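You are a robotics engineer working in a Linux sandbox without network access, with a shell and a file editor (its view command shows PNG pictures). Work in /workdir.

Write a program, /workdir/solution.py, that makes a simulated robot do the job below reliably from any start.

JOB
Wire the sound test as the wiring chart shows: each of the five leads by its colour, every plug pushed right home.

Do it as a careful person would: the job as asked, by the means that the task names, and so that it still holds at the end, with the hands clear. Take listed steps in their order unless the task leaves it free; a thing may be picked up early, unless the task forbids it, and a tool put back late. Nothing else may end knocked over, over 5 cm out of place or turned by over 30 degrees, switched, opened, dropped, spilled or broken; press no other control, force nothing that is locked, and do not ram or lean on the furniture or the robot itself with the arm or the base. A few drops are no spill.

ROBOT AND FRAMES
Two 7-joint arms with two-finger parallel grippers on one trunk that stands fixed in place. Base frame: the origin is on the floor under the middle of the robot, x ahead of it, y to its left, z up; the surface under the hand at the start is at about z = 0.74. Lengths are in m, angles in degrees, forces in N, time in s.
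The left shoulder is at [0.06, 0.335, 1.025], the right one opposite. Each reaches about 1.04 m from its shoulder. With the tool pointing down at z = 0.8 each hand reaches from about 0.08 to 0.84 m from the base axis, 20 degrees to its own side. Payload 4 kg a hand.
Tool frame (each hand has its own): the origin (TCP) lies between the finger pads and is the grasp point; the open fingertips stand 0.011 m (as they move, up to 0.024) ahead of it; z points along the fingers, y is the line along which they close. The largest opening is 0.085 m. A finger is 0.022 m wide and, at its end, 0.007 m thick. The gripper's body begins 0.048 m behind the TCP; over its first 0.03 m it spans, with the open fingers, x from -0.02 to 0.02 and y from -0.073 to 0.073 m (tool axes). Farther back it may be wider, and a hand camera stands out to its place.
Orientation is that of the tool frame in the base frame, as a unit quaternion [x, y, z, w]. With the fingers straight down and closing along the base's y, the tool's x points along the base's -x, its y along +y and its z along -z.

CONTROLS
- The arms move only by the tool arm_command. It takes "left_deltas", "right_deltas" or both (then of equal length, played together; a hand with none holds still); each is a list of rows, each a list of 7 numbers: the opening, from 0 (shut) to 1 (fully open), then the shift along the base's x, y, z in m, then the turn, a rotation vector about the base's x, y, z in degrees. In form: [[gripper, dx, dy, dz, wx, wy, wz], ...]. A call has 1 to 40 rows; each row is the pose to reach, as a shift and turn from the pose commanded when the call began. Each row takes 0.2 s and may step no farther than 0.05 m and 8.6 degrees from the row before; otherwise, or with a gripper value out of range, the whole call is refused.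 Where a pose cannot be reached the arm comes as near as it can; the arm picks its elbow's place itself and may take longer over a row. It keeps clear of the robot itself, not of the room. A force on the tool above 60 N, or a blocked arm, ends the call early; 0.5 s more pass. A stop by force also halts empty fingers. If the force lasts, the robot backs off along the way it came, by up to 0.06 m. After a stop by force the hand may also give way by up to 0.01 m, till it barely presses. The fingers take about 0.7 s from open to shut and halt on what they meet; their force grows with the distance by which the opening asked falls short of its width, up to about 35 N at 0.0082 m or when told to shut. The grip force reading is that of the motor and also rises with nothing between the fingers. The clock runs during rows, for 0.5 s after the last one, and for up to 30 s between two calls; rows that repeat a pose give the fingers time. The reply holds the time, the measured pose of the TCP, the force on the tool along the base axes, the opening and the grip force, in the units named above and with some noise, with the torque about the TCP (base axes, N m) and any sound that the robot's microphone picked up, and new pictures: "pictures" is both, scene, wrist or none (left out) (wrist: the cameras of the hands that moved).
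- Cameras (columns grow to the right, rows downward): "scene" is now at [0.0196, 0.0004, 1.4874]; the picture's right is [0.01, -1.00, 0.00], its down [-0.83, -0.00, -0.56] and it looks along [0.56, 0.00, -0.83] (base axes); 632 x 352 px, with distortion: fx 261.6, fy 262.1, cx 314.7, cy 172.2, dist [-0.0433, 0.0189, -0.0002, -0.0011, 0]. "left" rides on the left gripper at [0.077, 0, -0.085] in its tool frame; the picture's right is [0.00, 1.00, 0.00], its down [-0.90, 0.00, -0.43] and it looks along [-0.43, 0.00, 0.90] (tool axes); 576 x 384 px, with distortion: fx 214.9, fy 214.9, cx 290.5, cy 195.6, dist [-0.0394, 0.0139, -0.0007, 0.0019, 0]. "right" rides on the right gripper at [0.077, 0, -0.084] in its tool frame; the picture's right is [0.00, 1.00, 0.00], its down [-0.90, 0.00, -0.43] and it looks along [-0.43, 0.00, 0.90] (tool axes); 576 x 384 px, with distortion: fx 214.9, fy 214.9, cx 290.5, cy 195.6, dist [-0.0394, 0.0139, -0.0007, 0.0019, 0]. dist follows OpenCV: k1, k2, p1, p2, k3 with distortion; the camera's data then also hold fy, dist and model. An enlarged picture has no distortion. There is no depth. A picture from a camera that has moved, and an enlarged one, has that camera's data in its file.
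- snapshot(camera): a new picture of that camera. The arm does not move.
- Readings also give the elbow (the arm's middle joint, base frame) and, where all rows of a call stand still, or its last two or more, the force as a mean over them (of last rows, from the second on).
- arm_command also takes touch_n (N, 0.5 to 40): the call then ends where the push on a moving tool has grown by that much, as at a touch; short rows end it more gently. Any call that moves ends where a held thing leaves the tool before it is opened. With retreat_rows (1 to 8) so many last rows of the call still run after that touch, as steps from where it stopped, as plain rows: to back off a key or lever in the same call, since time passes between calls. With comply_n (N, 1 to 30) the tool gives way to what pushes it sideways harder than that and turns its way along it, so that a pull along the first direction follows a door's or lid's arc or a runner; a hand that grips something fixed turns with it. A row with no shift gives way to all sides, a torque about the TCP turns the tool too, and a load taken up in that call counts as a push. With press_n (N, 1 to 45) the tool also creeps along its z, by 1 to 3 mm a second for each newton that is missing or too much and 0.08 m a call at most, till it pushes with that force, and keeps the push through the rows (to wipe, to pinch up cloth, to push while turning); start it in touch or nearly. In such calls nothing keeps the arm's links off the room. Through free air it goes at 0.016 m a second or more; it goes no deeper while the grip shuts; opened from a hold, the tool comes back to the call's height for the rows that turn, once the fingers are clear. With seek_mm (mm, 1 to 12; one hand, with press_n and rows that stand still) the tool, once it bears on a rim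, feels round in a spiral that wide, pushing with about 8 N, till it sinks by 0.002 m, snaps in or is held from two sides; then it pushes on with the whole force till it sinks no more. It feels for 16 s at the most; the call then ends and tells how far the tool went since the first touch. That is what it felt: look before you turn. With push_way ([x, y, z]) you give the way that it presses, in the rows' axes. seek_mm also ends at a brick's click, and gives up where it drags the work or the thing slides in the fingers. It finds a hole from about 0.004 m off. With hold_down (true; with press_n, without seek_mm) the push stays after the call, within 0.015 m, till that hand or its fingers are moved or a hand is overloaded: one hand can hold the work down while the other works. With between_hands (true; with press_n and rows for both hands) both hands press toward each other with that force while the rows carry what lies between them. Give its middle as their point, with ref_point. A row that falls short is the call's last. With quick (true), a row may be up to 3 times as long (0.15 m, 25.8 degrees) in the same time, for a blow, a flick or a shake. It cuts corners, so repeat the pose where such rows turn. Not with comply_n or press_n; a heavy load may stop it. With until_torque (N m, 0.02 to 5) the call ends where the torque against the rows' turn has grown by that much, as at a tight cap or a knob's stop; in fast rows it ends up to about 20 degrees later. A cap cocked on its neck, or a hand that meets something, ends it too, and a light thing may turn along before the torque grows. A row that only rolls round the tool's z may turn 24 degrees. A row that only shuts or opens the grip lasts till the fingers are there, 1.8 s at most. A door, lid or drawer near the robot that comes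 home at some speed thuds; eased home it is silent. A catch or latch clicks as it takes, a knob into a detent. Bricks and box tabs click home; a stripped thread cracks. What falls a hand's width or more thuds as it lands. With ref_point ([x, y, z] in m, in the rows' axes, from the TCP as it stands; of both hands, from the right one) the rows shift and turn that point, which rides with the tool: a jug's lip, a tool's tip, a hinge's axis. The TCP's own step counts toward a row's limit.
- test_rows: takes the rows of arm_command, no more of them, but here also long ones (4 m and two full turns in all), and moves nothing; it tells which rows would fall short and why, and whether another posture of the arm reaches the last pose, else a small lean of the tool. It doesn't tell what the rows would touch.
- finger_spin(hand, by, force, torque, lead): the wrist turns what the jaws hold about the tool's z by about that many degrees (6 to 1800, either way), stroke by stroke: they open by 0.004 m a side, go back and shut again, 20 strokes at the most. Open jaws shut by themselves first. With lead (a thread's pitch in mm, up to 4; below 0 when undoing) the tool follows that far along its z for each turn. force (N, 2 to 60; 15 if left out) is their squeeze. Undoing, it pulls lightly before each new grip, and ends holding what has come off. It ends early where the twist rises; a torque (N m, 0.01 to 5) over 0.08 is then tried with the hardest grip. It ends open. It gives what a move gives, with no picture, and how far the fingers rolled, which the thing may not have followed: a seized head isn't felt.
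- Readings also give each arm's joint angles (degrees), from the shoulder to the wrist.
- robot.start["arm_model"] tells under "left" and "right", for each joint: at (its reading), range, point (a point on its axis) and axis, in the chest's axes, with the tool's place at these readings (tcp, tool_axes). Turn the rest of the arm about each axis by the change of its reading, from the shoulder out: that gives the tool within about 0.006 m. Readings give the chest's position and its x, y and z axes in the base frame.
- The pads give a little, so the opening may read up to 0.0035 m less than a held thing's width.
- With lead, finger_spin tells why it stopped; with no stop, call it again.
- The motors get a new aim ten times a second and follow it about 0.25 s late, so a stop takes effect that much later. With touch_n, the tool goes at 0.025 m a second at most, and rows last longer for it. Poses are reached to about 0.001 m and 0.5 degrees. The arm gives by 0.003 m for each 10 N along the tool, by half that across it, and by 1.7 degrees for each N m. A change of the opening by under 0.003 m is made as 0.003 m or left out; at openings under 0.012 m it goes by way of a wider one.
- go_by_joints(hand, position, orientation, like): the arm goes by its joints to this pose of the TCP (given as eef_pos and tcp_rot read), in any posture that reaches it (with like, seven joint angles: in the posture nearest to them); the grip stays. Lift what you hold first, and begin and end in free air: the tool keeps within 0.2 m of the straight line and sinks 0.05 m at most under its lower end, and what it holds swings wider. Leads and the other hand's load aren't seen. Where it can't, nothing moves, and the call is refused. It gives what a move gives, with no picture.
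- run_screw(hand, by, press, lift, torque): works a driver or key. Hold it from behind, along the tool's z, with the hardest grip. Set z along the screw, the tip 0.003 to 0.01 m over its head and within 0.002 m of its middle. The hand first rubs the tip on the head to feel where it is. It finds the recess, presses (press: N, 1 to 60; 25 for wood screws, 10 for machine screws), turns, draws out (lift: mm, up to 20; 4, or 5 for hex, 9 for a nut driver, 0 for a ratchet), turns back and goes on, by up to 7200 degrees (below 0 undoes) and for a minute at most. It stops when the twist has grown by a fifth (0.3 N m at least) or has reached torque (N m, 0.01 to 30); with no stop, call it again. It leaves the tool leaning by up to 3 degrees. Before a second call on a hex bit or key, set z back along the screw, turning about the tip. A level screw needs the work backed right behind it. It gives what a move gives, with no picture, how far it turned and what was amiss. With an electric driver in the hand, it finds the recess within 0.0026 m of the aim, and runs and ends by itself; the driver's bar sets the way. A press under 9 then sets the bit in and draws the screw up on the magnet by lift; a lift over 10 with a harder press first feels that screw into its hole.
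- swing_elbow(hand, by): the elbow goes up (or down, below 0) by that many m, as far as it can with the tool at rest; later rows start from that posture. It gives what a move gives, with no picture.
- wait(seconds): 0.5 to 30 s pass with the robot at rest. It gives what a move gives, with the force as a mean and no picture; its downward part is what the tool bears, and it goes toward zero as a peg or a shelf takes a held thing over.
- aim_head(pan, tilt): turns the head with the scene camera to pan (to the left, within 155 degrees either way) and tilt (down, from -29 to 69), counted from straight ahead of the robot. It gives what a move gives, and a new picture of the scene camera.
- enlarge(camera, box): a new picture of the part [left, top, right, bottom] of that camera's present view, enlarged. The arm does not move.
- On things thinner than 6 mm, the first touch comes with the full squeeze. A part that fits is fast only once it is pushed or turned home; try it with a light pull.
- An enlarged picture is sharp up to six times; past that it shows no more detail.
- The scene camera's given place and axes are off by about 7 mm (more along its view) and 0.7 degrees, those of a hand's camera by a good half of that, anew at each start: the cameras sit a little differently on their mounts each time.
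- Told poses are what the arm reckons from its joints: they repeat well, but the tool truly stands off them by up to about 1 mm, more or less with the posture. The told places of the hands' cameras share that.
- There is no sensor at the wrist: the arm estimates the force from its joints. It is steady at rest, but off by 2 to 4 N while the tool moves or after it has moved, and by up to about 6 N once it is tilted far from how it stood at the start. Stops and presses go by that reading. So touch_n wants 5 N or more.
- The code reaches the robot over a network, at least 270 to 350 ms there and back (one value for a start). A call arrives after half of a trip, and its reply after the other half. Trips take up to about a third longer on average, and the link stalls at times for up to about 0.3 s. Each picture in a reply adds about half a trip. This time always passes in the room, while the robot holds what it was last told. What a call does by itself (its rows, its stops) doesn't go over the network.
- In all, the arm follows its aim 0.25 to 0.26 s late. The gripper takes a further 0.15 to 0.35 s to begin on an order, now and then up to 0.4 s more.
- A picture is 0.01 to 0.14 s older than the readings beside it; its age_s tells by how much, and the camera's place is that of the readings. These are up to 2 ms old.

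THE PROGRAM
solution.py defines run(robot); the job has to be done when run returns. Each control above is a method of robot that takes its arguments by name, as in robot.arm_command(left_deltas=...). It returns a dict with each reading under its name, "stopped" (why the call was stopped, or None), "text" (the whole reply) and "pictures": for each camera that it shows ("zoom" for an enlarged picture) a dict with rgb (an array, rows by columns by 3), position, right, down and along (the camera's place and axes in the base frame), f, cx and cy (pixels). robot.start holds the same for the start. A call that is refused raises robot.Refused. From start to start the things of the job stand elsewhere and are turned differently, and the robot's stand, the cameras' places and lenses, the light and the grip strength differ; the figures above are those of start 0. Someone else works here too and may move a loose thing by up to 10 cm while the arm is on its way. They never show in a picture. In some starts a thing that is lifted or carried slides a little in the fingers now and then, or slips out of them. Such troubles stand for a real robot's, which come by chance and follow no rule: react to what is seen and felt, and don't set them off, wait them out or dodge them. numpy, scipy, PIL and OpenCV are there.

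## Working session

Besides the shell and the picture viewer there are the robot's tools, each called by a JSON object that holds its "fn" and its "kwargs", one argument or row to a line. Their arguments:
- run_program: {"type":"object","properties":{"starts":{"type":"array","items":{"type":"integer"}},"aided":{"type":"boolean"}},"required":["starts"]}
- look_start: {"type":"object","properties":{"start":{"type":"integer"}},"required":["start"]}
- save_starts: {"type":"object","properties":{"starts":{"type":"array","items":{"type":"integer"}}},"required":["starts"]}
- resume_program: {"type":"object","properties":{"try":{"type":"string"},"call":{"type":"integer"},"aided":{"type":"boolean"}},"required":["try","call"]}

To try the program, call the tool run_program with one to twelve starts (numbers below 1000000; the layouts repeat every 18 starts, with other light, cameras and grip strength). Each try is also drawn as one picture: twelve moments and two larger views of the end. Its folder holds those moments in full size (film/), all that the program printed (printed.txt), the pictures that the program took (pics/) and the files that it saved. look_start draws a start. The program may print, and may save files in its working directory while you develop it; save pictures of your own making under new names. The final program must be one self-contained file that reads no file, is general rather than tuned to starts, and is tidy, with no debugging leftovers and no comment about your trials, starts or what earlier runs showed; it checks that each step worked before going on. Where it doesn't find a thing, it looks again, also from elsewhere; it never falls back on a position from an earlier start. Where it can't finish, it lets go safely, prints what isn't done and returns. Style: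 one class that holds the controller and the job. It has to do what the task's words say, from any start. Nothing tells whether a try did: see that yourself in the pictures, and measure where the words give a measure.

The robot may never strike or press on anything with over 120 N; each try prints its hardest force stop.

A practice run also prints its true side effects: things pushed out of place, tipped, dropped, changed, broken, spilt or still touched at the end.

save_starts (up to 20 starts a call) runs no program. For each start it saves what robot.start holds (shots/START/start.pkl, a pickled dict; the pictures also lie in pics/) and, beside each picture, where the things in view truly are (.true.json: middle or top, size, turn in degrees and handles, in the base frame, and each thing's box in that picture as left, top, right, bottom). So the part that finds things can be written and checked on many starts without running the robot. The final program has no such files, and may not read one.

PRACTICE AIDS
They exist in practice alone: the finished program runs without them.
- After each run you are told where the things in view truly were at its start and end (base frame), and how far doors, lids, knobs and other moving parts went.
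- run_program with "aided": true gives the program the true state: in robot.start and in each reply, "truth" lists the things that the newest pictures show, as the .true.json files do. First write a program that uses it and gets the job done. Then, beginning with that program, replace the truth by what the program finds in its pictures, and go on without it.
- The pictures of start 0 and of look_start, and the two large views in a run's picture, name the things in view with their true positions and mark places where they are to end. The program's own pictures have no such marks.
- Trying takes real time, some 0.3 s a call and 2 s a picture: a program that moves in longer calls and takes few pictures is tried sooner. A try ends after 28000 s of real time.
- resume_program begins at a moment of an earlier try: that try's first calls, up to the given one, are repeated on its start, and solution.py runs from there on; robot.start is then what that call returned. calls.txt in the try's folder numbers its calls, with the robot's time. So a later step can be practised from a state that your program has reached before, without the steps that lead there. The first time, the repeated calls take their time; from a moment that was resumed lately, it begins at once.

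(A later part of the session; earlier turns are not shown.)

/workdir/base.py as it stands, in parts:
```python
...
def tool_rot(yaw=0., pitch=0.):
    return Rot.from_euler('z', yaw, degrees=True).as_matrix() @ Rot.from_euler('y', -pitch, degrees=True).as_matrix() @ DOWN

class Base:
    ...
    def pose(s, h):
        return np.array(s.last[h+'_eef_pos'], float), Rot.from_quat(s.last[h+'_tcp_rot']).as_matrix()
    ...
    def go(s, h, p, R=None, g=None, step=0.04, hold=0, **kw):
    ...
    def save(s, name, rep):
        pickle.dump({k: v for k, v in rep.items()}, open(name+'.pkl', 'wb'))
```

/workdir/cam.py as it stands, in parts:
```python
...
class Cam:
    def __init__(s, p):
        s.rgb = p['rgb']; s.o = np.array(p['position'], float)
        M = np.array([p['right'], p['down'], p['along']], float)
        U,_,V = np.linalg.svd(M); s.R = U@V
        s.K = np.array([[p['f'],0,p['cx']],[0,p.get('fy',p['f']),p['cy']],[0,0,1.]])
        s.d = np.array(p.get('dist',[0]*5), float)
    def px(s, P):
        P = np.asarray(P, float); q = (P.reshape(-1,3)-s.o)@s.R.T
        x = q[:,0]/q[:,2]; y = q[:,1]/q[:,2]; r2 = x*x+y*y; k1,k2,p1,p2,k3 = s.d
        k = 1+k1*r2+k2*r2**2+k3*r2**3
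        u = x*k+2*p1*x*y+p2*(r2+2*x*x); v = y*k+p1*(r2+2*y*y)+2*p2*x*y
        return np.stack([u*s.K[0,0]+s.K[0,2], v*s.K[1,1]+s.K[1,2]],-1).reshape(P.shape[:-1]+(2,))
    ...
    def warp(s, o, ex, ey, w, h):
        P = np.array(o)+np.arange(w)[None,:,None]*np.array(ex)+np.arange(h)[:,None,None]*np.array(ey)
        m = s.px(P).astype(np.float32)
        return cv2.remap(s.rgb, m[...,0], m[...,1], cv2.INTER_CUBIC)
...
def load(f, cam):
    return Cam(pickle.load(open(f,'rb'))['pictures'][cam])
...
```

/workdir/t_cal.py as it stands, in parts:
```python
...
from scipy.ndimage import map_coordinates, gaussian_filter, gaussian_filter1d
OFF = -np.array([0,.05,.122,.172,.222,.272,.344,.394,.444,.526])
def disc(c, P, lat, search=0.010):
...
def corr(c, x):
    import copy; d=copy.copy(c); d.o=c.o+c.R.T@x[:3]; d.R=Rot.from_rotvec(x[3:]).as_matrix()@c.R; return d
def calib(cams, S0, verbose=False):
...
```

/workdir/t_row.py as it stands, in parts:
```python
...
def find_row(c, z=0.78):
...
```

```bash
cd /workdir
python3 -c "
from t_cal import *
import json
d='runs/005_start0/'
xl=np.r_[np.array([0.9,0.9,-2.8])/1000,np.radians([-0.01,-0.37,0.03])]
xr=np.r_[np.array([-2.9,-4.2,-0.5])/1000,np.radians([0.36,0.24,-0.49])]
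def patch(c,P,yaw,z):
    a=np.radians(yaw+90); u=np.array([np.cos(a),np.sin(a),0]); v=np.array([-u[1],u[0],0]); r=0.0001
    im=c.warp(np.array([P[0],P[1],z])-u*0.05+v*0.015,u*r,-v*r,900,300).copy()
    for t in range(0,900,50): cv2.line(im,(t,0),(t,12 if t%100 else 25),(255,255,255),1)
    for t in range(0,300,50): cv2.line(im,(0,t),(15,t),(255,255,255),1)
    cv2.drawMarker(im,(500,150),(0,255,255))
    return im
rows=[]
for c,P,yaw in [(corr(load(d+'left4.pkl','left'),xl),(0.525,0.088),-126),(corr(load(d+'left1.pkl','left'),xl),(0.525,0.088),-126),(corr(load(d+'right4.pkl','right'),xr),(0.494,-0.12),-67),(corr(load(d+'right11.pkl','right'),xr),(0.474,-0.07),-67)]:
    print(c.o)
    rows.append(np.hstack([patch(c,P,yaw,0.754),patch(c,P,yaw,0.747)]))
cv2.imwrite('tmp/a.png',np.vstack(rows)[...,::-1])
"
```

```text
[0.44271564 0.11539551 0.90831725]
[0.47256928 0.11458866 0.87501878]
[ 0.43829008 -0.1093949   0.90334352]
[ 0.44928455 -0.01949763  0.87984514]
```

View /workdir/tmp/a.png

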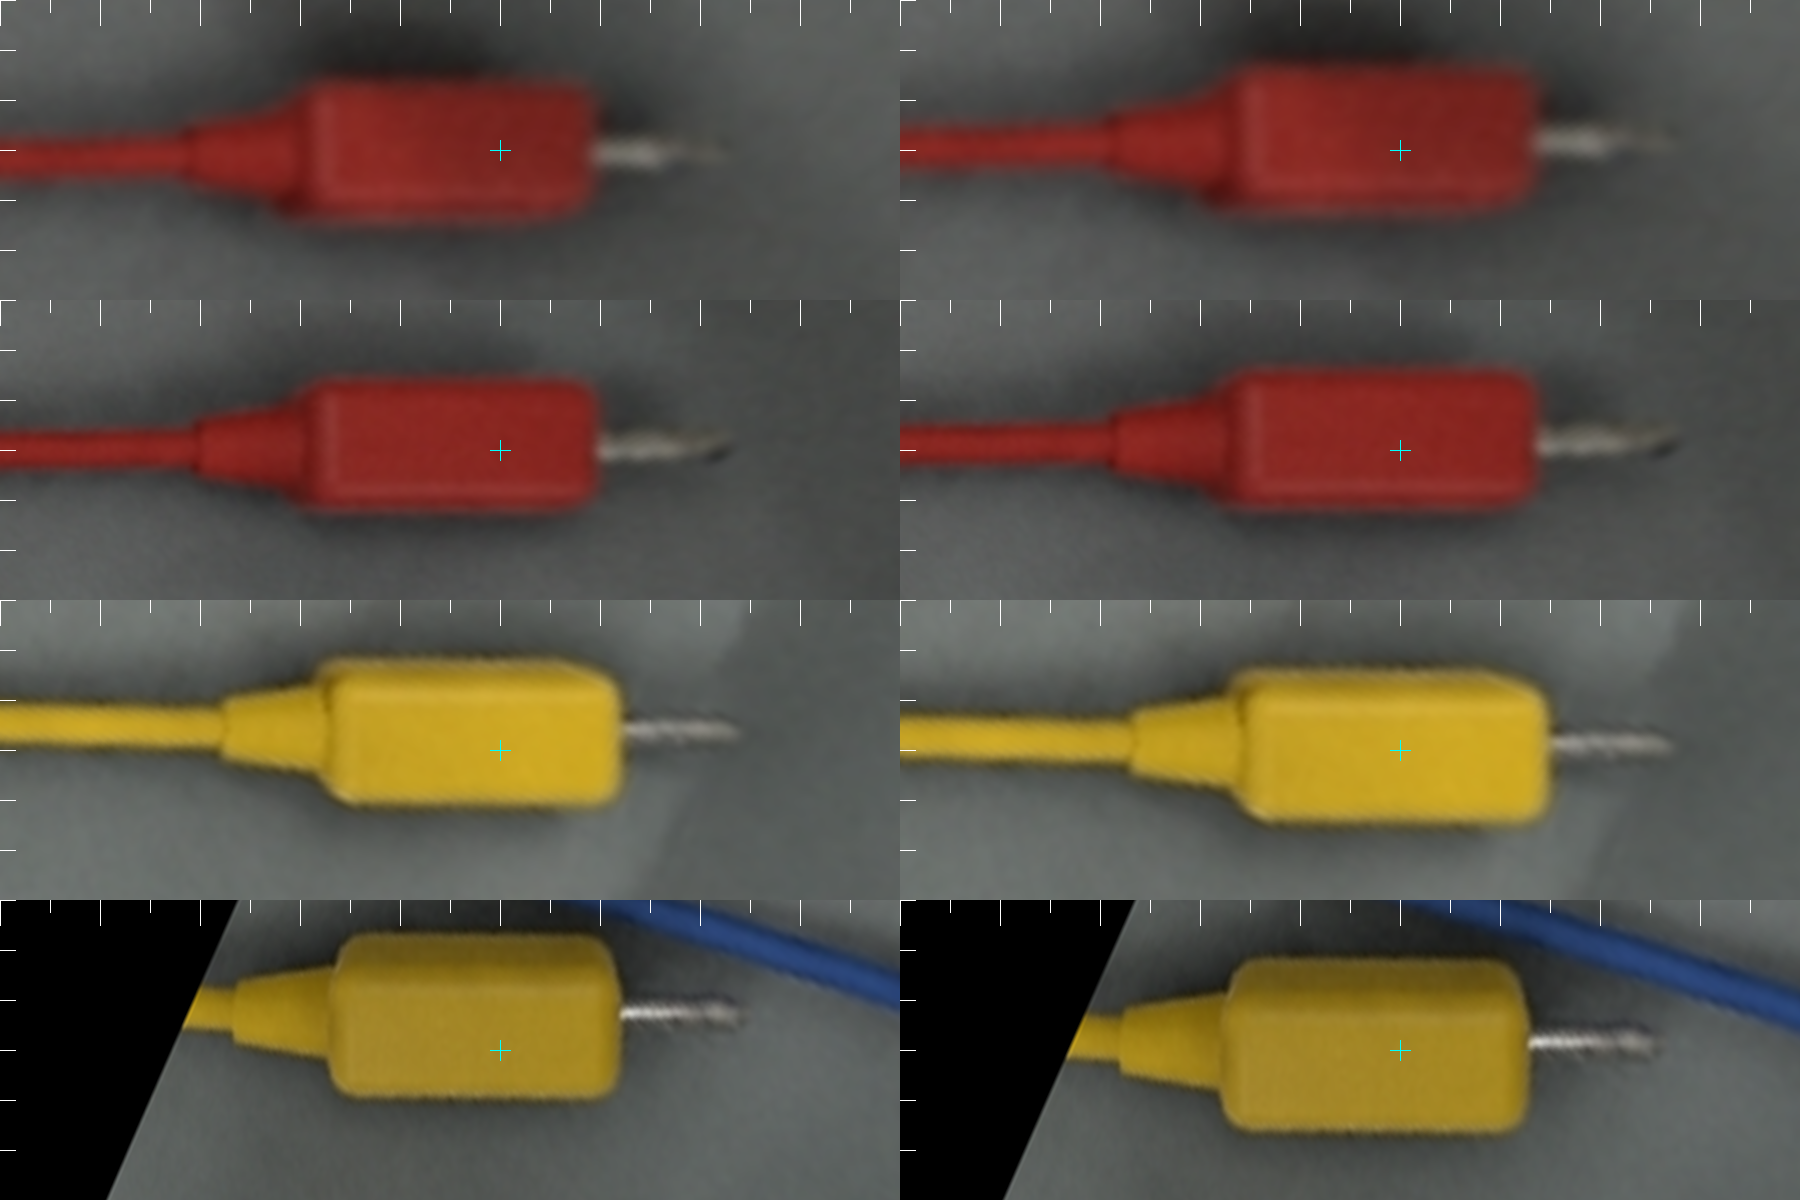

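```bash
cd /workdir
(cat base.py cam.py; sed -n '3,/^if __name__/p' t_row.py | head -n -1;  sed -n '3,/^if __name__/p' t_cal.py | head -n -1 | sed 's/\.122,.172,.222,.272,.344,.394,.444,.526/.125,.175,.225,.275,.347,.397,.447,.530/') > lib1.py; cp lib1.py solution.py; cat >> solution.py <<'EOF'

LOG=open('log.txt','w')
def log(*a): print(*a,file=LOG,flush=True)
def box(cam, P):
    uv = cam.px(np.array(P)); h, w = cam.rgb.shape[:2]
    return [int(max(0,uv[:,0].min())), int(max(0,uv[:,1].min())), int(min(w,uv[:,0].max())), int(min(h,uv[:,1].max()))]
def brief(r,h):
    extra=[l for l in r['text'].split('\n') if not l.startswith(('left','right','chest','head','t:'))]
    return f"t {r['t']} p {r[h+'_eef_pos']} q {r[h+'_tcp_rot']} F {r[h+'_force']} gap {r[h+'_finger_gap']} gf {r[h+'_grasp_force']} {extra}"
def run(robot):
    b = Base(robot)
    park = {'left': np.array([0.36,0.40,1.0]), 'right': np.array([0.36,-0.40,1.0])}
    for h in park: b.go(h, park[h], tool_rot())
    r = robot.aim_head(pan=0, tilt=50); c = Cam(r['pictures']['scene']); truth=r['truth']
    sc, x0, y0, yaw = find_row(c)
    S0=np.c_[np.full(10,x0),y0+OFF-OFF.mean(),np.full(10,.78)]
    h='left'; sg=1; cams=[]
    T = np.array([x0, y0+sg*0.11, 0.78])
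    for k,(yw, pt, roll, d, z, dy) in enumerate([(0,15,0,.10,.86,0),(0,15,0,.06,.81,0),(35,20,0,.11,.83,0),(-35,5,0,.11,.83,0),(0,30,0,.08,.83,0)]):
        yw*=sg
        hd = np.array([np.cos(np.radians(yw)), np.sin(np.radians(yw)), 0])
        p = T - d*hd; p[2] = z; p[1]+=dy*sg
        r = b.go(h, p, tool_rot(yw, pt), pictures='wrist', hold=2); cams.append(Cam(r['pictures'][h]))
    x,S,rms,cnt=calib(cams,S0); log(x,S,rms); pickle.dump((x,S),open('cal.pkl','wb'))
    PT=15
    for n,(name,k,sock,mode) in enumerate([('black plug',1,2,'steps'),('black plug',0,1,'seek'),('blue plug',0,5,'steps'),('red plug',0,0,'off')]):
        pl=sorted([t for t in truth if t['name']==name],key=lambda t:-t['centre'][1])[k]; log(pl)
        pin=0.016 if name[:3] in('red','bla') else 0.014
        yw=pl['yaw']+90; u=np.array([np.cos(np.radians(yw)),np.sin(np.radians(yw)),0])
        B=np.array(pl['centre'])-u*(pin-0.010)/2; B[2]=0.7468
        R=tool_rot(yw,PT); tz=0.7415+0.024*np.cos(np.radians(PT))+0.011*np.sin(np.radians(PT))
        G=B-0.002*u; p=G-R[:,2]*(tz-G[2])/np.cos(np.radians(PT))
        r=b.go(h,p+[0,0,0.035],R,g=0.35,pictures='wrist',hold=2); b.save(f'{n}hover',r)
        r=b.go(h,p,R,touch_n=10,pictures='wrist'); log('down',p,brief(r,h)); b.save(f'{n}down',r)
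        r=b.go(h,p,R,g=0,pictures='wrist'); log('shut',brief(r,h)); b.save(f'{n}shut',r)
        r=robot.enlarge(camera=h,box=[218,195,362,291]); b.save(f'{n}shutz',r)
        tip=R.T@(B+u*(0.015+pin)-p)
        r=b.go(h,p+[0,0,0.05],R); log('lift',brief(r,h))
        R=tool_rot(0,PT); at=S[sock]-R@tip
        r=b.go(h,at+[-0.015,0,0.01],R,step=0.02)
        r=b.go(h,at+[-0.008,0,0],R,hold=2,pictures='both'); log('front',at,brief(r,h)); b.save(f'{n}front',r); log([t for t in r['truth'] if t['name']==name])
        r=robot.enlarge(camera=h,box=[218,205,362,301]); b.save(f'{n}frontz',r)
        if mode=='steps':
            for d in (-2,1,4,7,10,12,14,16,18,20):
                if d>pin*1000+4: break
                r=b.go(h,at+[d/1000,0,0],R,hold=3); log('in',d,np.round((r[h+'_eef_pos']-at)*1000,1),brief(r,h))
        else:
            r=b.go(h,at+[-0.002,0.002*(mode=='off'),0.002*(mode=='off')],R)
            r=robot.arm_command(left_deltas=[[0]*7]*5,press_n=20,seek_mm=5,push_way=[1,0,0]); b.last=r; b.cmd[h]=b.pose(h)
            log('seek',np.round((r[h+'_eef_pos']-at)*1000,1),brief(r,h))
            r=robot.wait(seconds=0.5); b.last=r; log('wait',np.round((r[h+'_eef_pos']-at)*1000,1),brief(r,h))
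        r=robot.enlarge(camera=h,box=[218,205,362,301]); b.save(f'{n}inz',r)
        p=b.pose(h)[0]
        for d in (0,1,2):
            r=b.go(h,p-[d/1000,0,0],R,hold=3); log('pull',d,np.round((r[h+'_eef_pos']-at)*1000,1),brief(r,h))
        r=b.go(h,b.cmd[h][0],R,g=0.33); log('open',brief(r,h))
        r=b.go(h,b.cmd[h][0]+[-0.01,0,0.04],R,pictures='both'); b.save(f'{n}after',r); log([t for t in r['truth'] if t['name']==name])
        truth=r['truth']
    b.go(h, park[h], tool_rot())
    r = robot.enlarge(camera='scene', box=box(c, [[0.3,-0.42,0.74],[0.3,0.42,0.74],[0.75,0,0.78]])); b.save('table', r)
EOF
```

```text
(no output)
```

{"fn": "run_program", "kwargs": {
  "starts": [0],
  "aided": true
}}

```text
start 0: the program ran to its end; ended at 162 s after 91 calls; force stops 0; side effects: none; picture: runs/006_start0/film.png
truly, at the start (base frame, m): red lead middle [0.44, 0.183, 0.743]; red plug middle [0.557, 0.132, 0.747], turned -126.0 degrees; red plug middle [0.525, 0.088, 0.747], turned -126.0 degrees; black lead middle [0.393, 0.28, 0.743]; black plug middle [0.519, 0.277, 0.747], turned -103.0 degrees; black plug middle [0.507, 0.225, 0.747], turned -103.0 degrees; yellow lead middle [0.371, -0.142, 0.743]; yellow plug middle [0.474, -0.07, 0.747], turned -67.0 degrees; yellow plug middle [0.494, -0.12, 0.747], turned -67.0 degrees; blue lead middle [0.45, -0.031, 0.743]; blue plug middle [0.558, 0.019, 0.747], turned -67.0 degrees; blue plug middle [0.58, -0.031, 0.747], turned -67.0 degrees; green lead middle [0.361, -0.302, 0.743]; green plug middle [0.447, -0.21, 0.747], turned -56.0 degrees; green plug middle [0.477, -0.255, 0.747], turned -56.0 degrees; pressure peg middle [0.438, -0.45, 0.769], turned -90.0 degrees
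truly, at the end (base frame, m): red lead middle [0.452, 0.181, 0.743]; red plug middle [0.558, 0.13, 0.747], turned -129.0 degrees; red plug middle [0.539, 0.078, 0.747], turned -126.0 degrees; black lead middle [0.509, 0.172, 0.764]; black plug middle [0.61, 0.22, 0.78], turned -91.0 degrees; black plug middle [0.607, 0.145, 0.78], turned -90.0 degrees; yellow lead middle [0.371, -0.142, 0.743]; yellow plug middle [0.474, -0.07, 0.747], turned -67.0 degrees; yellow plug middle [0.494, -0.12, 0.747], turned -67.0 degrees; blue lead middle [0.475, -0.012, 0.751]; blue plug middle [0.604, -0.005, 0.779], turned -90.0 degrees; blue plug middle [0.58, -0.031, 0.747], turned -65.0 degrees; green lead middle [0.361, -0.302, 0.743]; green plug middle [0.447, -0.21, 0.747], turned -56.0 degrees; green plug middle [0.477, -0.255, 0.747], turned -56.0 degrees; pressure peg middle [0.438, -0.45, 0.769], turned -90.0 degrees
  stopped stopped in row 1 (left hand): the force on the tool changed by as much as was asked; the commanded pose now lies on the row's line, as far along as the tool got
  stopped stopped in row 7 (left hand): the arm was blocked; the commanded pose is now the measured one
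  stopped stopped in row 4 (left hand): the arm was blocked; the commanded pose is now the measured one
  stopped stopped in row 2 (left hand): the arm was blocked (hand on something outside); the commanded pose is now the measured one
```

```bash
cd /workdir/runs/006_start0; tail -n +11 log.txt | sed 's/ q \[[^]]*\]//' | cut -c1-420
```

```text
{'name': 'black plug', 'centre': [0.507, 0.225, 0.747], 'size': [0.014, 0.014, 0.056], 'yaw': -103.0, 'tilt': 90, 'foot_top_z': [0.74, 0.753]}
down [0.49671613 0.22737422 0.76752923] t 27.4 p [0.4968, 0.2272, 0.7667] F [-0.1, 0.1, -0.8] gap 0.0296 gf 0.0 []
shut t 29.3 p [0.4967, 0.2274, 0.7675] F [0.2, 0.4, -0.1] gap 0.0136 gf 34.2 []
lift t 31.2 p [0.4964, 0.2276, 0.818] F [-0.4, 0.4, -1.9] gap 0.0136 gf 34.2 []
front [0.58320861 0.14609074 0.80044391] t 36.3 p [0.5758, 0.1455, 0.8003] F [0.8, 0.3, -1.6] gap 0.0136 gf 35.0 []
[{'name': 'black plug', 'centre': [0.519, 0.278, 0.747], 'size': [0.014, 0.014, 0.056], 'yaw': -102.0, 'tilt': 90, 'foot_top_z': [0.74, 0.753]}, {'name': 'black plug', 'centre': [0.586, 0.145, 0.78], 'size': [0.014, 0.014, 0.056], 'yaw': -90.0, 'tilt': 91, 'foot_top_z': [0.773, 0.787]}]
in -2 [-2.1 -0.7  0.4] t 38.8 p [0.5811, 0.1454, 0.8008] F [0.0, 0.2, -0.7] gap 0.0136 gf 34.8 []
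in 1 [ 0.7 -0.6  0.5] t 40.5 p [0.5839, 0.1455, 0.8009] F [0.0, -0.4, -0.8] gap 0.0136 gf 35.4 []
in 4 [ 4.  -0.6 -0. ] t 42.1 p [0.5872, 0.1455, 0.8004] F [-1.5, -0.4, -3.4] gap 0.0136 gf 34.8 []
in 7 [ 5.4 -0.6 -0.2] t 43.8 p [0.5886, 0.1455, 0.8002] F [-3.5, 0.6, -1.8] gap 0.0136 gf 34.5 []
in 10 [ 9.6 -0.8 -0.2] t 45.5 p [0.5928, 0.1453, 0.8002] F [-1.6, 0.6, -1.4] gap 0.0136 gf 35.1 []
in 12 [10.3 -0.8 -0. ] t 47.2 p [0.5935, 0.1453, 0.8004] F [-4.2, 1.0, -1.1] gap 0.0136 gf 35.1 []
in 14 [10.9 -0.5 -0. ] t 48.9 p [0.5941, 0.1456, 0.8004] F [-7.1, 1.8, 0.8] gap 0.0136 gf 34.4 []
in 16 [11.7 -0.7  0.1] t 50.5 p [0.5949, 0.1454, 0.8005] F [-9.4, 1.6, 1.5] gap 0.0136 gf 35.0 []
in 18 [12.3 -0.5 -0. ] t 52.3 p [0.5955, 0.1456, 0.8004] F [-12.1, 1.7, 2.7] gap 0.0136 gf 35.0 []
in 20 [16.8 -0.7  0.1] t 53.9 p [0.6, 0.1454, 0.8005] F [-7.0, 0.6, 0.7] gap 0.0136 gf 34.8 ['heard: snap']
pull 0 [16.7 -0.7 -0. ] t 56.1 p [0.5999, 0.1454, 0.8004] F [-2.9, 0.3, -0.7] gap 0.0136 gf 34.9 []
pull 1 [16.7 -0.7 -0. ] t 57.8 p [0.5999, 0.1454, 0.8004] F [0.2, -0.4, -3.1] gap 0.0136 gf 34.8 []
pull 2 [16.6 -0.6 -0.1] t 59.5 p [0.5998, 0.1455, 0.8003] F [2.9, -0.6, -3.7] gap 0.0136 gf 35.4 []
open t 61.6 p [0.5998, 0.1454, 0.8004] F [0.4, -0.2, -0.2] gap 0.0286 gf 0.1 []
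[{'name': 'black plug', 'centre': [0.52, 0.278, 0.747], 'size': [0.014, 0.014, 0.056], 'yaw': -101.0, 'tilt': 90, 'foot_top_z': [0.74, 0.753]}, {'name': 'black plug', 'centre': [0.61, 0.145, 0.78], 'size': [0.014, 0.014, 0.056], 'yaw': -90.0, 'tilt': 90, 'foot_top_z': [0.773, 0.787]}]
{'name': 'black plug', 'centre': [0.52, 0.278, 0.747], 'size': [0.014, 0.014, 0.056], 'yaw': -101.0, 'tilt': 90, 'foot_top_z': [0.74, 0.753]}
down [0.50963953 0.28001387 0.76752923] t 68.2 p [0.5099, 0.2794, 0.7679] F [-0.2, -1.1, 0.1] gap 0.0286 gf 0.0 []
shut t 69.8 p [0.51, 0.2795, 0.7683] F [-0.2, -1.1, 0.5] gap 0.0136 gf 34.7 []
lift t 71.8 p [0.51, 0.2796, 0.8179] F [0.4, 0.4, -0.4] gap 0.0136 gf 34.4 []
front [0.5830865  0.22097801 0.80059803] t 75.1 p [0.5751, 0.2209, 0.8007] F [-0.3, -0.7, -0.3] gap 0.0136 gf 35.1 []
[{'name': 'black plug', 'centre': [0.585, 0.221, 0.779], 'size': [0.014, 0.014, 0.056], 'yaw': -90.0, 'tilt': 90, 'foot_top_z': [0.772, 0.786]}, {'name': 'black plug', 'centre': [0.61, 0.145, 0.78], 'size': [0.014, 0.014, 0.056], 'yaw': -90.0, 'tilt': 90, 'foot_top_z': [0.773, 0.787]}]
seek [17.6 -0.5  1.8] t 80.8 p [0.6007, 0.2205, 0.8024] F [-0.8, -0.2, -1.0] gap 0.0136 gf 34.8 ['the left tool went since the first touch: [0.0112, 0.0003, 0.0011]', 'heard: snap', 'stopped in row 5 (left hand): it sank and bears again, or is held from two sides; the commanded pose is now the measured one']
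wait [17.6 -0.5  1.8] t 82.2 p [0.6007, 0.2205, 0.8024] F [-0.7, -0.2, -1.6] gap 0.0136 gf 34.8 []
pull 0 [17.1 -0.8  1.1] t 84.4 p [0.6002, 0.2202, 0.8017] F [-2.0, -0.5, -1.5] gap 0.0136 gf 34.8 []
pull 1 [17.  -0.8  1.1] t 86.1 p [0.6001, 0.2202, 0.8017] F [0.5, -0.5, -3.7] gap 0.0136 gf 35.0 []
pull 2 [17.  -0.8  1.1] t 87.7 p [0.6001, 0.2202, 0.8017] F [3.3, -0.4, -4.3] gap 0.0136 gf 35.4 []
open t 89.6 p [0.6002, 0.2201, 0.8018] F [0.7, 0.0, -0.8] gap 0.0286 gf 0.0 []
[{'name': 'black plug', 'centre': [0.61, 0.22, 0.78], 'size': [0.014, 0.014, 0.056], 'yaw': -90.0, 'tilt': 90, 'foot_top_z': [0.773, 0.787]}, {'name': 'black plug', 'centre': [0.61, 0.145, 0.78], 'size': [0.014, 0.014, 0.056], 'yaw': -90.0, 'tilt': 90, 'foot_top_z': [0.773, 0.787]}]
{'name': 'blue plug', 'centre': [0.558, 0.019, 0.747], 'size': [0.014, 0.014, 0.054], 'yaw': -67.0, 'tilt': 90, 'foot_top_z': [0.74, 0.753]}
down [0.54920515 0.01526681 0.76752923] t 96.1 p [0.5491, 0.015, 0.7672] F [0.1, -0.3, 0.1] gap 0.0286 gf 0.0 []
shut t 97.9 p [0.5493, 0.0151, 0.7675] F [0.0, -0.2, 0.3] gap 0.0136 gf 34.9 []
lift t 100.0 p [0.5498, 0.0156, 0.8173] F [-0.9, 0.7, -1.6] gap 0.0136 gf 34.8 []
front [ 0.5849679  -0.00387925  0.80029217] t 103.3 p [0.5774, -0.0037, 0.7998] F [-0.5, -0.3, 0.7] gap 0.0136 gf 34.6 []
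[{'name': 'blue plug', 'centre': [0.587, -0.004, 0.779], 'size': [0.014, 0.014, 0.054], 'yaw': -90.0, 'tilt': 90, 'foot_top_z': [0.772, 0.786]}, {'name': 'blue plug', 'centre': [0.58, -0.031, 0.747], 'size': [0.014, 0.014, 0.054], 'yaw': -67.0, 'tilt': 90, 'foot_top_z': [0.74, 0.753]}]
in -2 [-1.8 -0.4 -0.2] t 106.0 p [0.5832, -0.0043, 0.8001] F [0.8, 1.5, -0.5] gap 0.0136 gf 35.1 []
in 1 [ 1.2 -0.4 -0.2] t 107.6 p [0.5862, -0.0043, 0.8001] F [-0.1, 0.5, -0.9] gap 0.0136 gf 34.7 []
in 4 [ 3.2 -0.5  0.2] t 109.3 p [0.5882, -0.0044, 0.8005] F [-3.4, 0.1, 0.5] gap 0.0136 gf 34.3 []
in 7 [ 4.5 -0.5  0.5] t 111.0 p [0.5895, -0.0044, 0.8008] F [-5.9, -0.2, 1.4] gap 0.0136 gf 34.9 []
in 10 [ 8.  -0.5  0.7] t 112.7 p [0.593, -0.0044, 0.801] F [-5.0, -0.9, 1.3] gap 0.0136 gf 34.5 []
in 12 [ 8.7 -0.5  0.6] t 114.4 p [0.5937, -0.0044, 0.8009] F [-7.4, -0.1, 2.3] gap 0.0136 gf 34.8 []
in 14 [ 9.5 -0.7  0.7] t 116.1 p [0.5945, -0.0046, 0.801] F [-10.4, 0.2, 3.4] gap 0.0136 gf 35.8 []
in 16 [10.  -0.8  0.7] t 117.8 p [0.595, -0.0047, 0.801] F [-11.5, 0.5, 4.0] gap 0.0136 gf 34.6 []
in 18 [10.4 -0.7  0.7] t 119.5 p [0.5954, -0.0046, 0.801] F [-13.5, 1.0, 4.9] gap 0.0136 gf 35.1 []
pull 0 [10.2 -0.7  0.5] t 121.8 p [0.5952, -0.0046, 0.8008] F [-1.9, -1.2, 0.1] gap 0.0136 gf 34.8 []
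pull 1 [ 9.9 -0.7  0.5] t 123.5 p [0.5949, -0.0046, 0.8008] F [-1.0, -1.5, -0.2] gap 0.0136 gf 34.2 []
pull 2 [ 8.9 -0.6  0.2] t 125.1 p [0.5939, -0.0045, 0.8005] F [-0.1, -1.7, 0.0] gap 0.0136 gf 34.3 []
open t 126.6 p [0.5939, -0.0044, 0.8006] F [-0.2, -1.4, 0.3] gap 0.0286 gf 0.0 []
[{'name': 'blue plug', 'centre': [0.604, -0.005, 0.779], 'size': [0.014, 0.014, 0.054], 'yaw': -90.0, 'tilt': 91, 'foot_top_z': [0.772, 0.787]}, {'name': 'blue plug', 'centre': [0.58, -0.031, 0.747], 'size': [0.014, 0.014, 0.054], 'yaw': -65.0, 'tilt': 90, 'foot_top_z': [0.74, 0.753]}]
{'name': 'red plug', 'centre': [0.558, 0.131, 0.747], 'size': [0.014, 0.014, 0.056], 'yaw': -127.0, 'tilt': 90, 'foot_top_z': [0.74, 0.753]}
down [0.5495709  0.13735178 0.76752923] t 132.5 p [0.5505, 0.1366, 0.7926] F [-1.2, 1.1, 4.5] gap 0.0286 gf 0.2 ["stopped in row 1 (left hand): the force on the tool changed by as much as was asked; the commanded pose now lies on the row's line, as far along as the tool got"]
shut t 134.2 p [0.5553, 0.139, 0.7796] F [5.3, 4.6, 21.7] gap 0.002 gf 34.8 []
lift t 136.3 p [0.5503, 0.1396, 0.8148] F [5.0, -1.1, -2.5] gap 0.002 gf 34.9 []
front [0.58326083 0.27107653 0.80053652] t 140.7 p [0.5841, 0.1969, 0.8086] F [-3.1, -12.3, -2.8] gap 0.0027 gf 34.4 ['stops so far: 2', 'stopped in row 4 (left hand): the arm was blocked; the commanded pose is now the measured one']
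[{'name': 'red plug', 'centre': [0.558, 0.13, 0.747], 'size': [0.014, 0.014, 0.056], 'yaw': -129.0, 'tilt': 90, 'foot_top_z': [0.74, 0.753]}, {'name': 'red plug', 'centre': [0.539, 0.078, 0.747], 'size': [0.014, 0.014, 0.056], 'yaw': -126.0, 'tilt': 90, 'foot_top_z': [0.74, 0.753]}]
seek [ 21.5 -90.7   5.5] t 147.5 p [0.6048, 0.1804, 0.806] F [-2.7, -2.5, 0.0] gap 0.0024 gf 34.7 ['the left tool went since the first touch: [0.0175, -0.0169, -0.0024]', 'stops so far: 3', 'stopped in row 5 (left hand): it sank and bears again, or is held from two sides; the commanded pose is now the measured one']
wait [ 21.5 -90.7   5.3] t 148.9 p [0.6048, 0.1804, 0.8058] F [-3.0, -2.8, -0.4] gap 0.0024 gf 34.9 ['stops so far: 3']
pull 0 [ 19.8 -93.6   4.6] t 151.5 p [0.6031, 0.1775, 0.8051] F [-7.3, -5.5, -0.1] gap 0.0024 gf 34.5 ['stops so far: 3']
pull 1 [ 19.5 -93.3   4.9] t 153.2 p [0.6028, 0.1778, 0.8054] F [-7.4, -4.7, -1.0] gap 0.0024 gf 35.1 ['stops so far: 3']
pull 2 [ 18.7 -93.    4.5] t 154.8 p [0.602, 0.1781, 0.805] F [-5.8, -4.8, 0.5] gap 0.0024 gf 34.7 ['stops so far: 3']
open t 157.3 p [0.5996, 0.1758, 0.8051] F [-0.3, 1.4, -0.6] gap 0.0286 gf 0.0 ['stops so far: 3']
[{'name': 'red plug', 'centre': [0.558, 0.13, 0.747], 'size': [0.014, 0.014, 0.056], 'yaw': -129.0, 'tilt': 90, 'foot_top_z': [0.74, 0.753]}, {'name': 'red plug', 'centre': [0.539, 0.078, 0.747], 'size': [0.014, 0.014, 0.056], 'yaw': -126.0, 'tilt': 90, 'foot_top_z': [0.74, 0.753]}]
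```

```bash
cd /workdir; cat > pk.py <<'EOF'
import sys,pickle,cv2,numpy as np
# pk.py out cols scale dir name[:cam]...   (hand pictures are turned upright)
out,cols,sc,d=sys.argv[1],int(sys.argv[2]),float(sys.argv[3]),sys.argv[4]
ims=[]
for n in sys.argv[5:]:
    n,_,cam=n.partition(':'); P=pickle.load(open(f'{d}/{n}.pkl','rb'))['pictures']
    cam=cam or [k for k in P if k!='scene' or len(P)==1][0]; p=P[cam]; im=p['rgb'][...,::-1]
    if p['position'][2]<1.35: im=im[::-1,::-1]
    im=cv2.resize(im,None,fx=sc,fy=sc,interpolation=cv2.INTER_CUBIC if sc>1 else cv2.INTER_AREA); cv2.putText(im,n,(4,14),0,0.5,(0,255,255),1); ims.append(im)
H=max(i.shape[0] for i in ims);W=max(i.shape[1] for i in ims)
M=np.zeros(((len(ims)+cols-1)//cols*H,cols*W,3),np.uint8)
for k,i in enumerate(ims): M[k//cols*H:k//cols*H+i.shape[0],k%cols*W:k%cols*W+i.shape[1]]=i
cv2.imwrite(out,M)
EOF
python3 pk.py tmp/a.png 3 1 runs/006_start0 0hover 0shutz 0front 0frontz 0inz 0after 2frontz 2inz 2after 3hover 3down table
```

```text
(no output)
```

View /workdir/tmp/a.png

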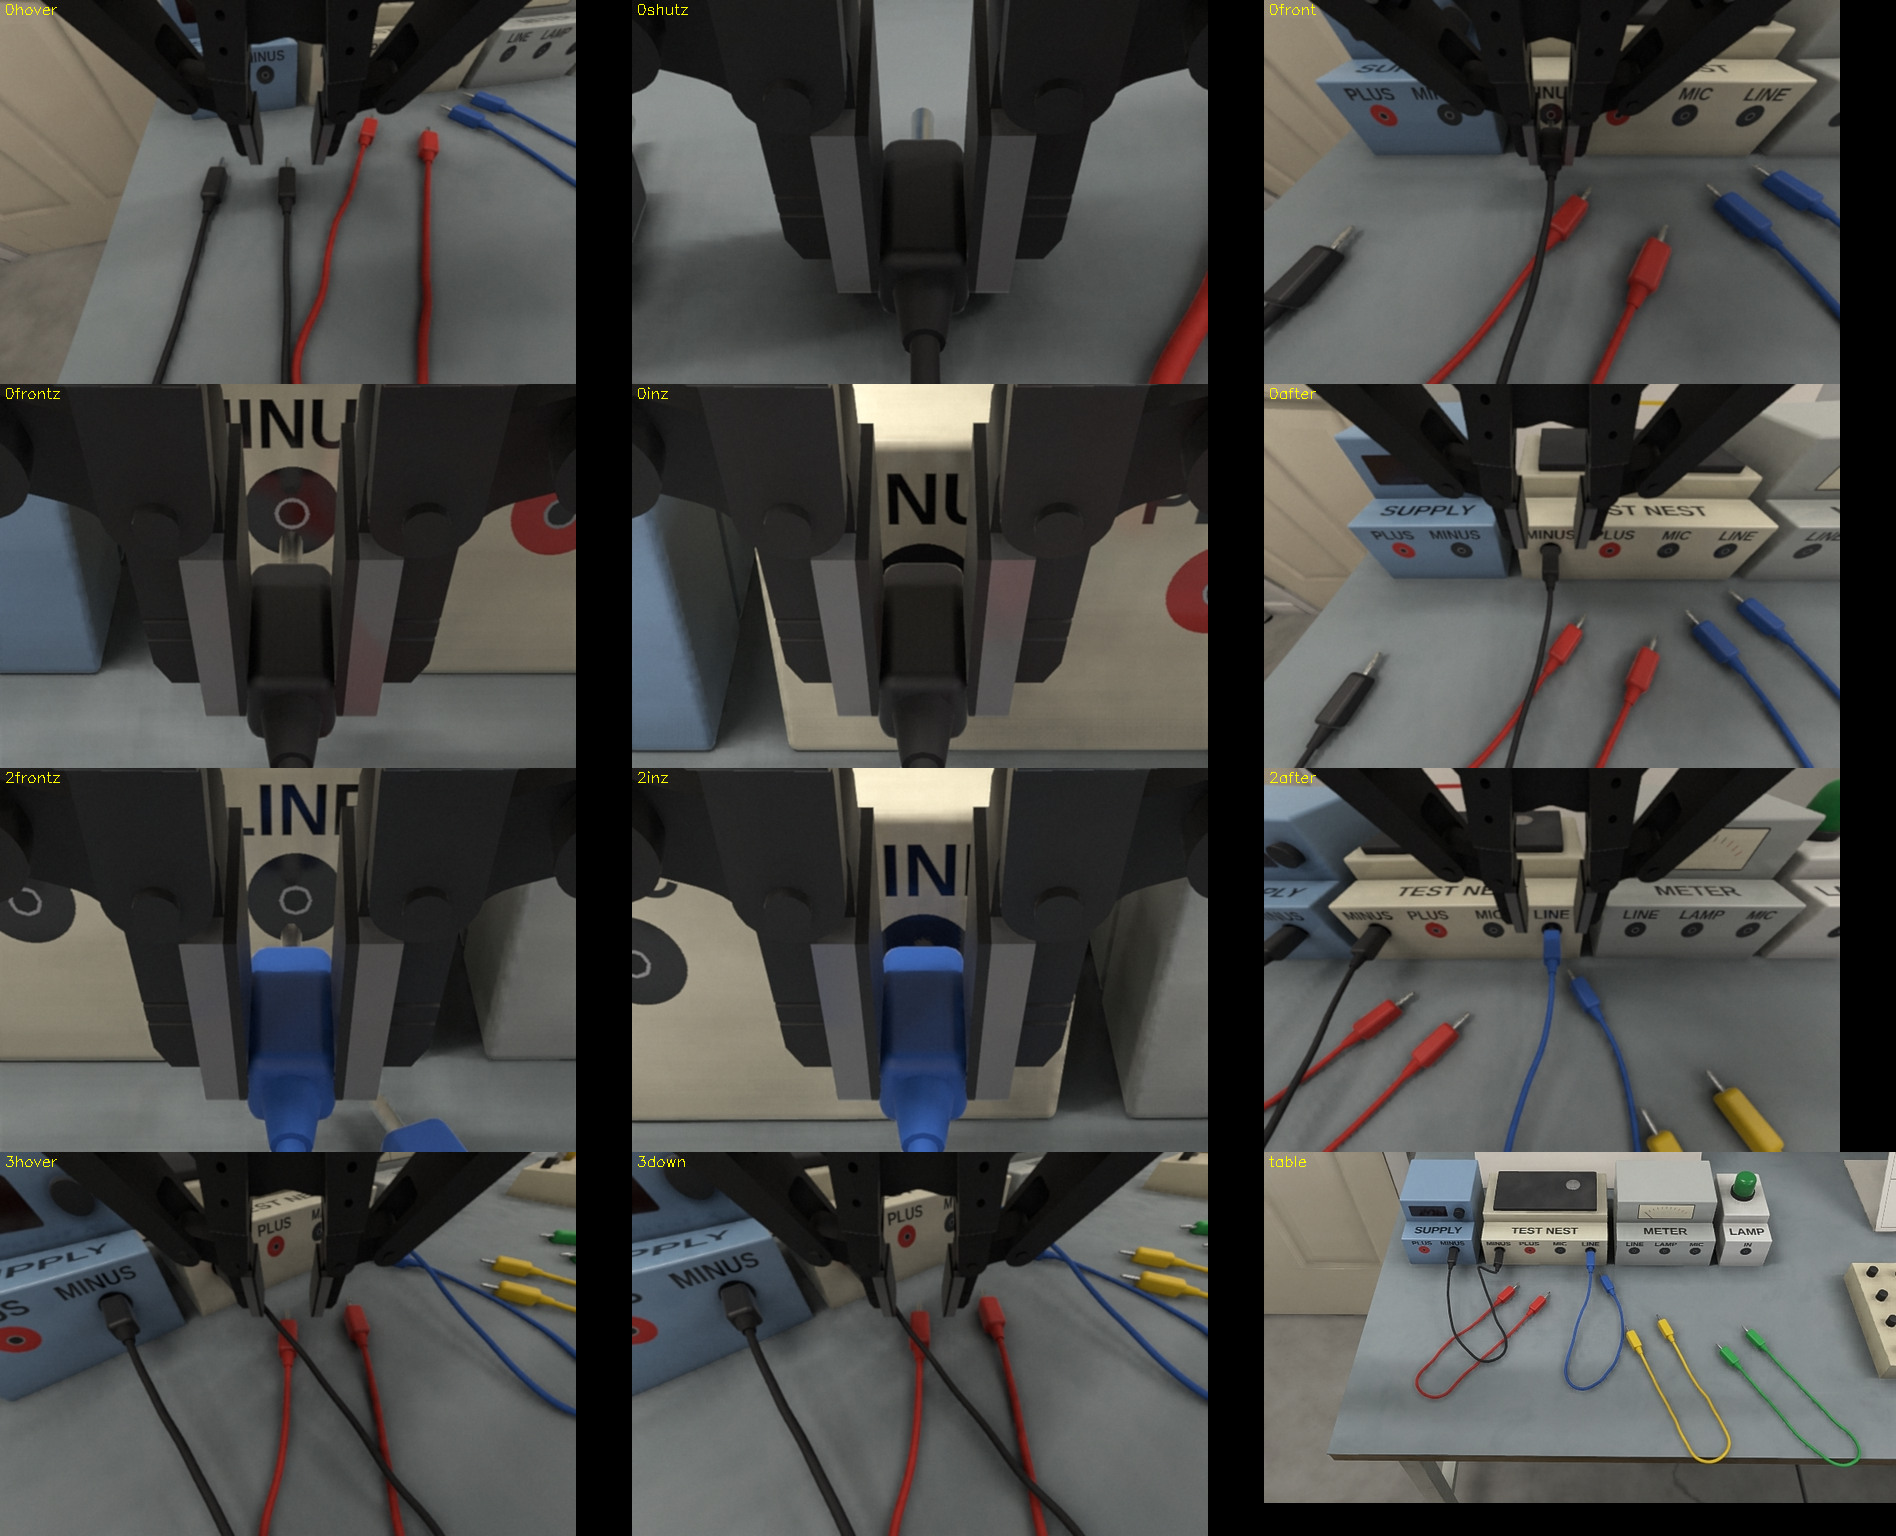

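```bash
cd /workdir
python3 -c "
from cam import *
import glob,json
np.set_printoptions(precision=2,suppress=True,linewidth=200)
ims=[]
for s in range(18):
    d=glob.glob(f'runs/00[34]_start{s}')[0]
    tr=[t for t in json.load(open(f'shots/{s}/pics/000_scene.true.json'))['things'] if 'plug' in t['name']]
    out=''
    for f,cn in (('table','zoom'),('l1','left'),('r1','right')):
      c=load(d+f'/{f}.pkl',cn)
      if f=='table' and s in (4,6,9,10): ims.append(c.warp([0.72,0.45,0.747],[0,-0.001,0],[-0.001,0,0],950,500))
      if s%3!=1 or f=='l1': continue
      out+=f'\n{s} {f[0]} '
      for col in ('red','yel','gre','blu','bla'):
        t=[t for t in tr if t['name'][:3]==col][0]; P=np.array(t['centre'])
        uv=c.px(P)
        if not(0<uv[0]<570 and 0<uv[1]<350): continue
        w=c.warp(P+[0.03,0.03,0],[0,-0.001,0],[-0.001,0,0],61,61).astype(float); L=np.log(w+6); bg=np.median(L.reshape(-1,3),0); D=cv2.blur(L-bg,(5,5))
        k=np.linalg.norm(D,axis=2)[18:43,18:43]; i,j=np.unravel_index(k.argmax(),k.shape); v=D[18+i,18+j]
        out+=f'{col} {v} '
      out+=str(np.exp(bg).round())
    if out: print(out.strip())
cv2.imwrite('tmp/a.png',np.vstack([np.hstack(ims[:2]),np.hstack(ims[2:])])[...,::-1])
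"
```

```text
1 t red [ 0.1  -0.61 -0.67] yel [ 0.61  0.39 -0.79] gre [-0.41  0.2  -0.29] blu [-0.69 -0.54 -0.3 ] bla [-0.91 -0.93 -0.94] [114. 122. 124.]
1 r red [-0.11 -1.29 -1.4 ] yel [ 0.6   0.38 -1.04] gre [-1.16 -0.24 -0.91] blu [-1.23 -0.8  -0.29] [112. 118. 127.]
4 t red [ 0.44 -0.73 -0.88] yel [ 0.59  0.35 -1.1 ] gre [-0.97 -0.2  -0.83] blu [-0.69 -0.31  0.22] bla [-1.02 -1.07 -1.08] [103. 101. 102.]
4 r yel [ 0.3   0.05 -1.3 ] gre [-1.43 -0.47 -1.15] blu [-1.27 -0.76 -0.17] [77. 80. 88.]
7 t red [ 0.45 -0.65 -0.79] yel [ 0.15 -0.11 -1.63] gre [-1.08 -0.23 -0.87] blu [-0.91 -0.49  0.01] bla [-1.26 -1.26 -1.28] [141. 153. 152.]
7 r red [-0.09 -1.18 -1.27] yel [ 0.56  0.32 -1.  ] gre [-0.89 -0.1  -0.7 ] blu [-1.13 -0.64 -0.22] [109. 109. 126.]
10 t red [-0.16 -1.54 -1.67] yel [ 0.39  0.13 -1.57] gre [-1.26 -0.2  -0.94] blu [-1.47 -0.95 -0.36] bla [-1.47 -1.45 -1.43] [94. 99. 97.]
10 r red [-0.32 -1.47 -1.58] yel [ 0.61  0.38 -1.35] gre [-0.94 -0.12 -0.71] blu [-1.35 -0.9  -0.32] [81. 86. 85.]
13 t red [ 0.32 -0.76 -0.85] yel [ 0.61  0.38 -1.  ] gre [-0.81  0.02 -0.57] blu [-0.68 -0.38  0.01] bla [-1.29 -1.29 -1.27] [118. 133. 145.]
13 r yel [ 0.58  0.34 -1.03] gre [-0.79 -0.02 -0.6 ] blu [-1.29 -0.85 -0.33] [ 96. 107. 121.]
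16 t red [ 0.45 -0.69 -0.81] yel [ 0.58  0.36 -1.01] gre [-0.63  0.26 -0.42] blu [-0.67 -0.33  0.12] bla [-1.34 -1.38 -1.37] [117. 126. 132.]
16 r red [-0.13 -1.33 -1.43] yel [ 0.51  0.27 -1.  ] gre [-1.12 -0.2  -0.87] blu [-1.38 -0.98 -0.49] [113. 118. 128.]
```

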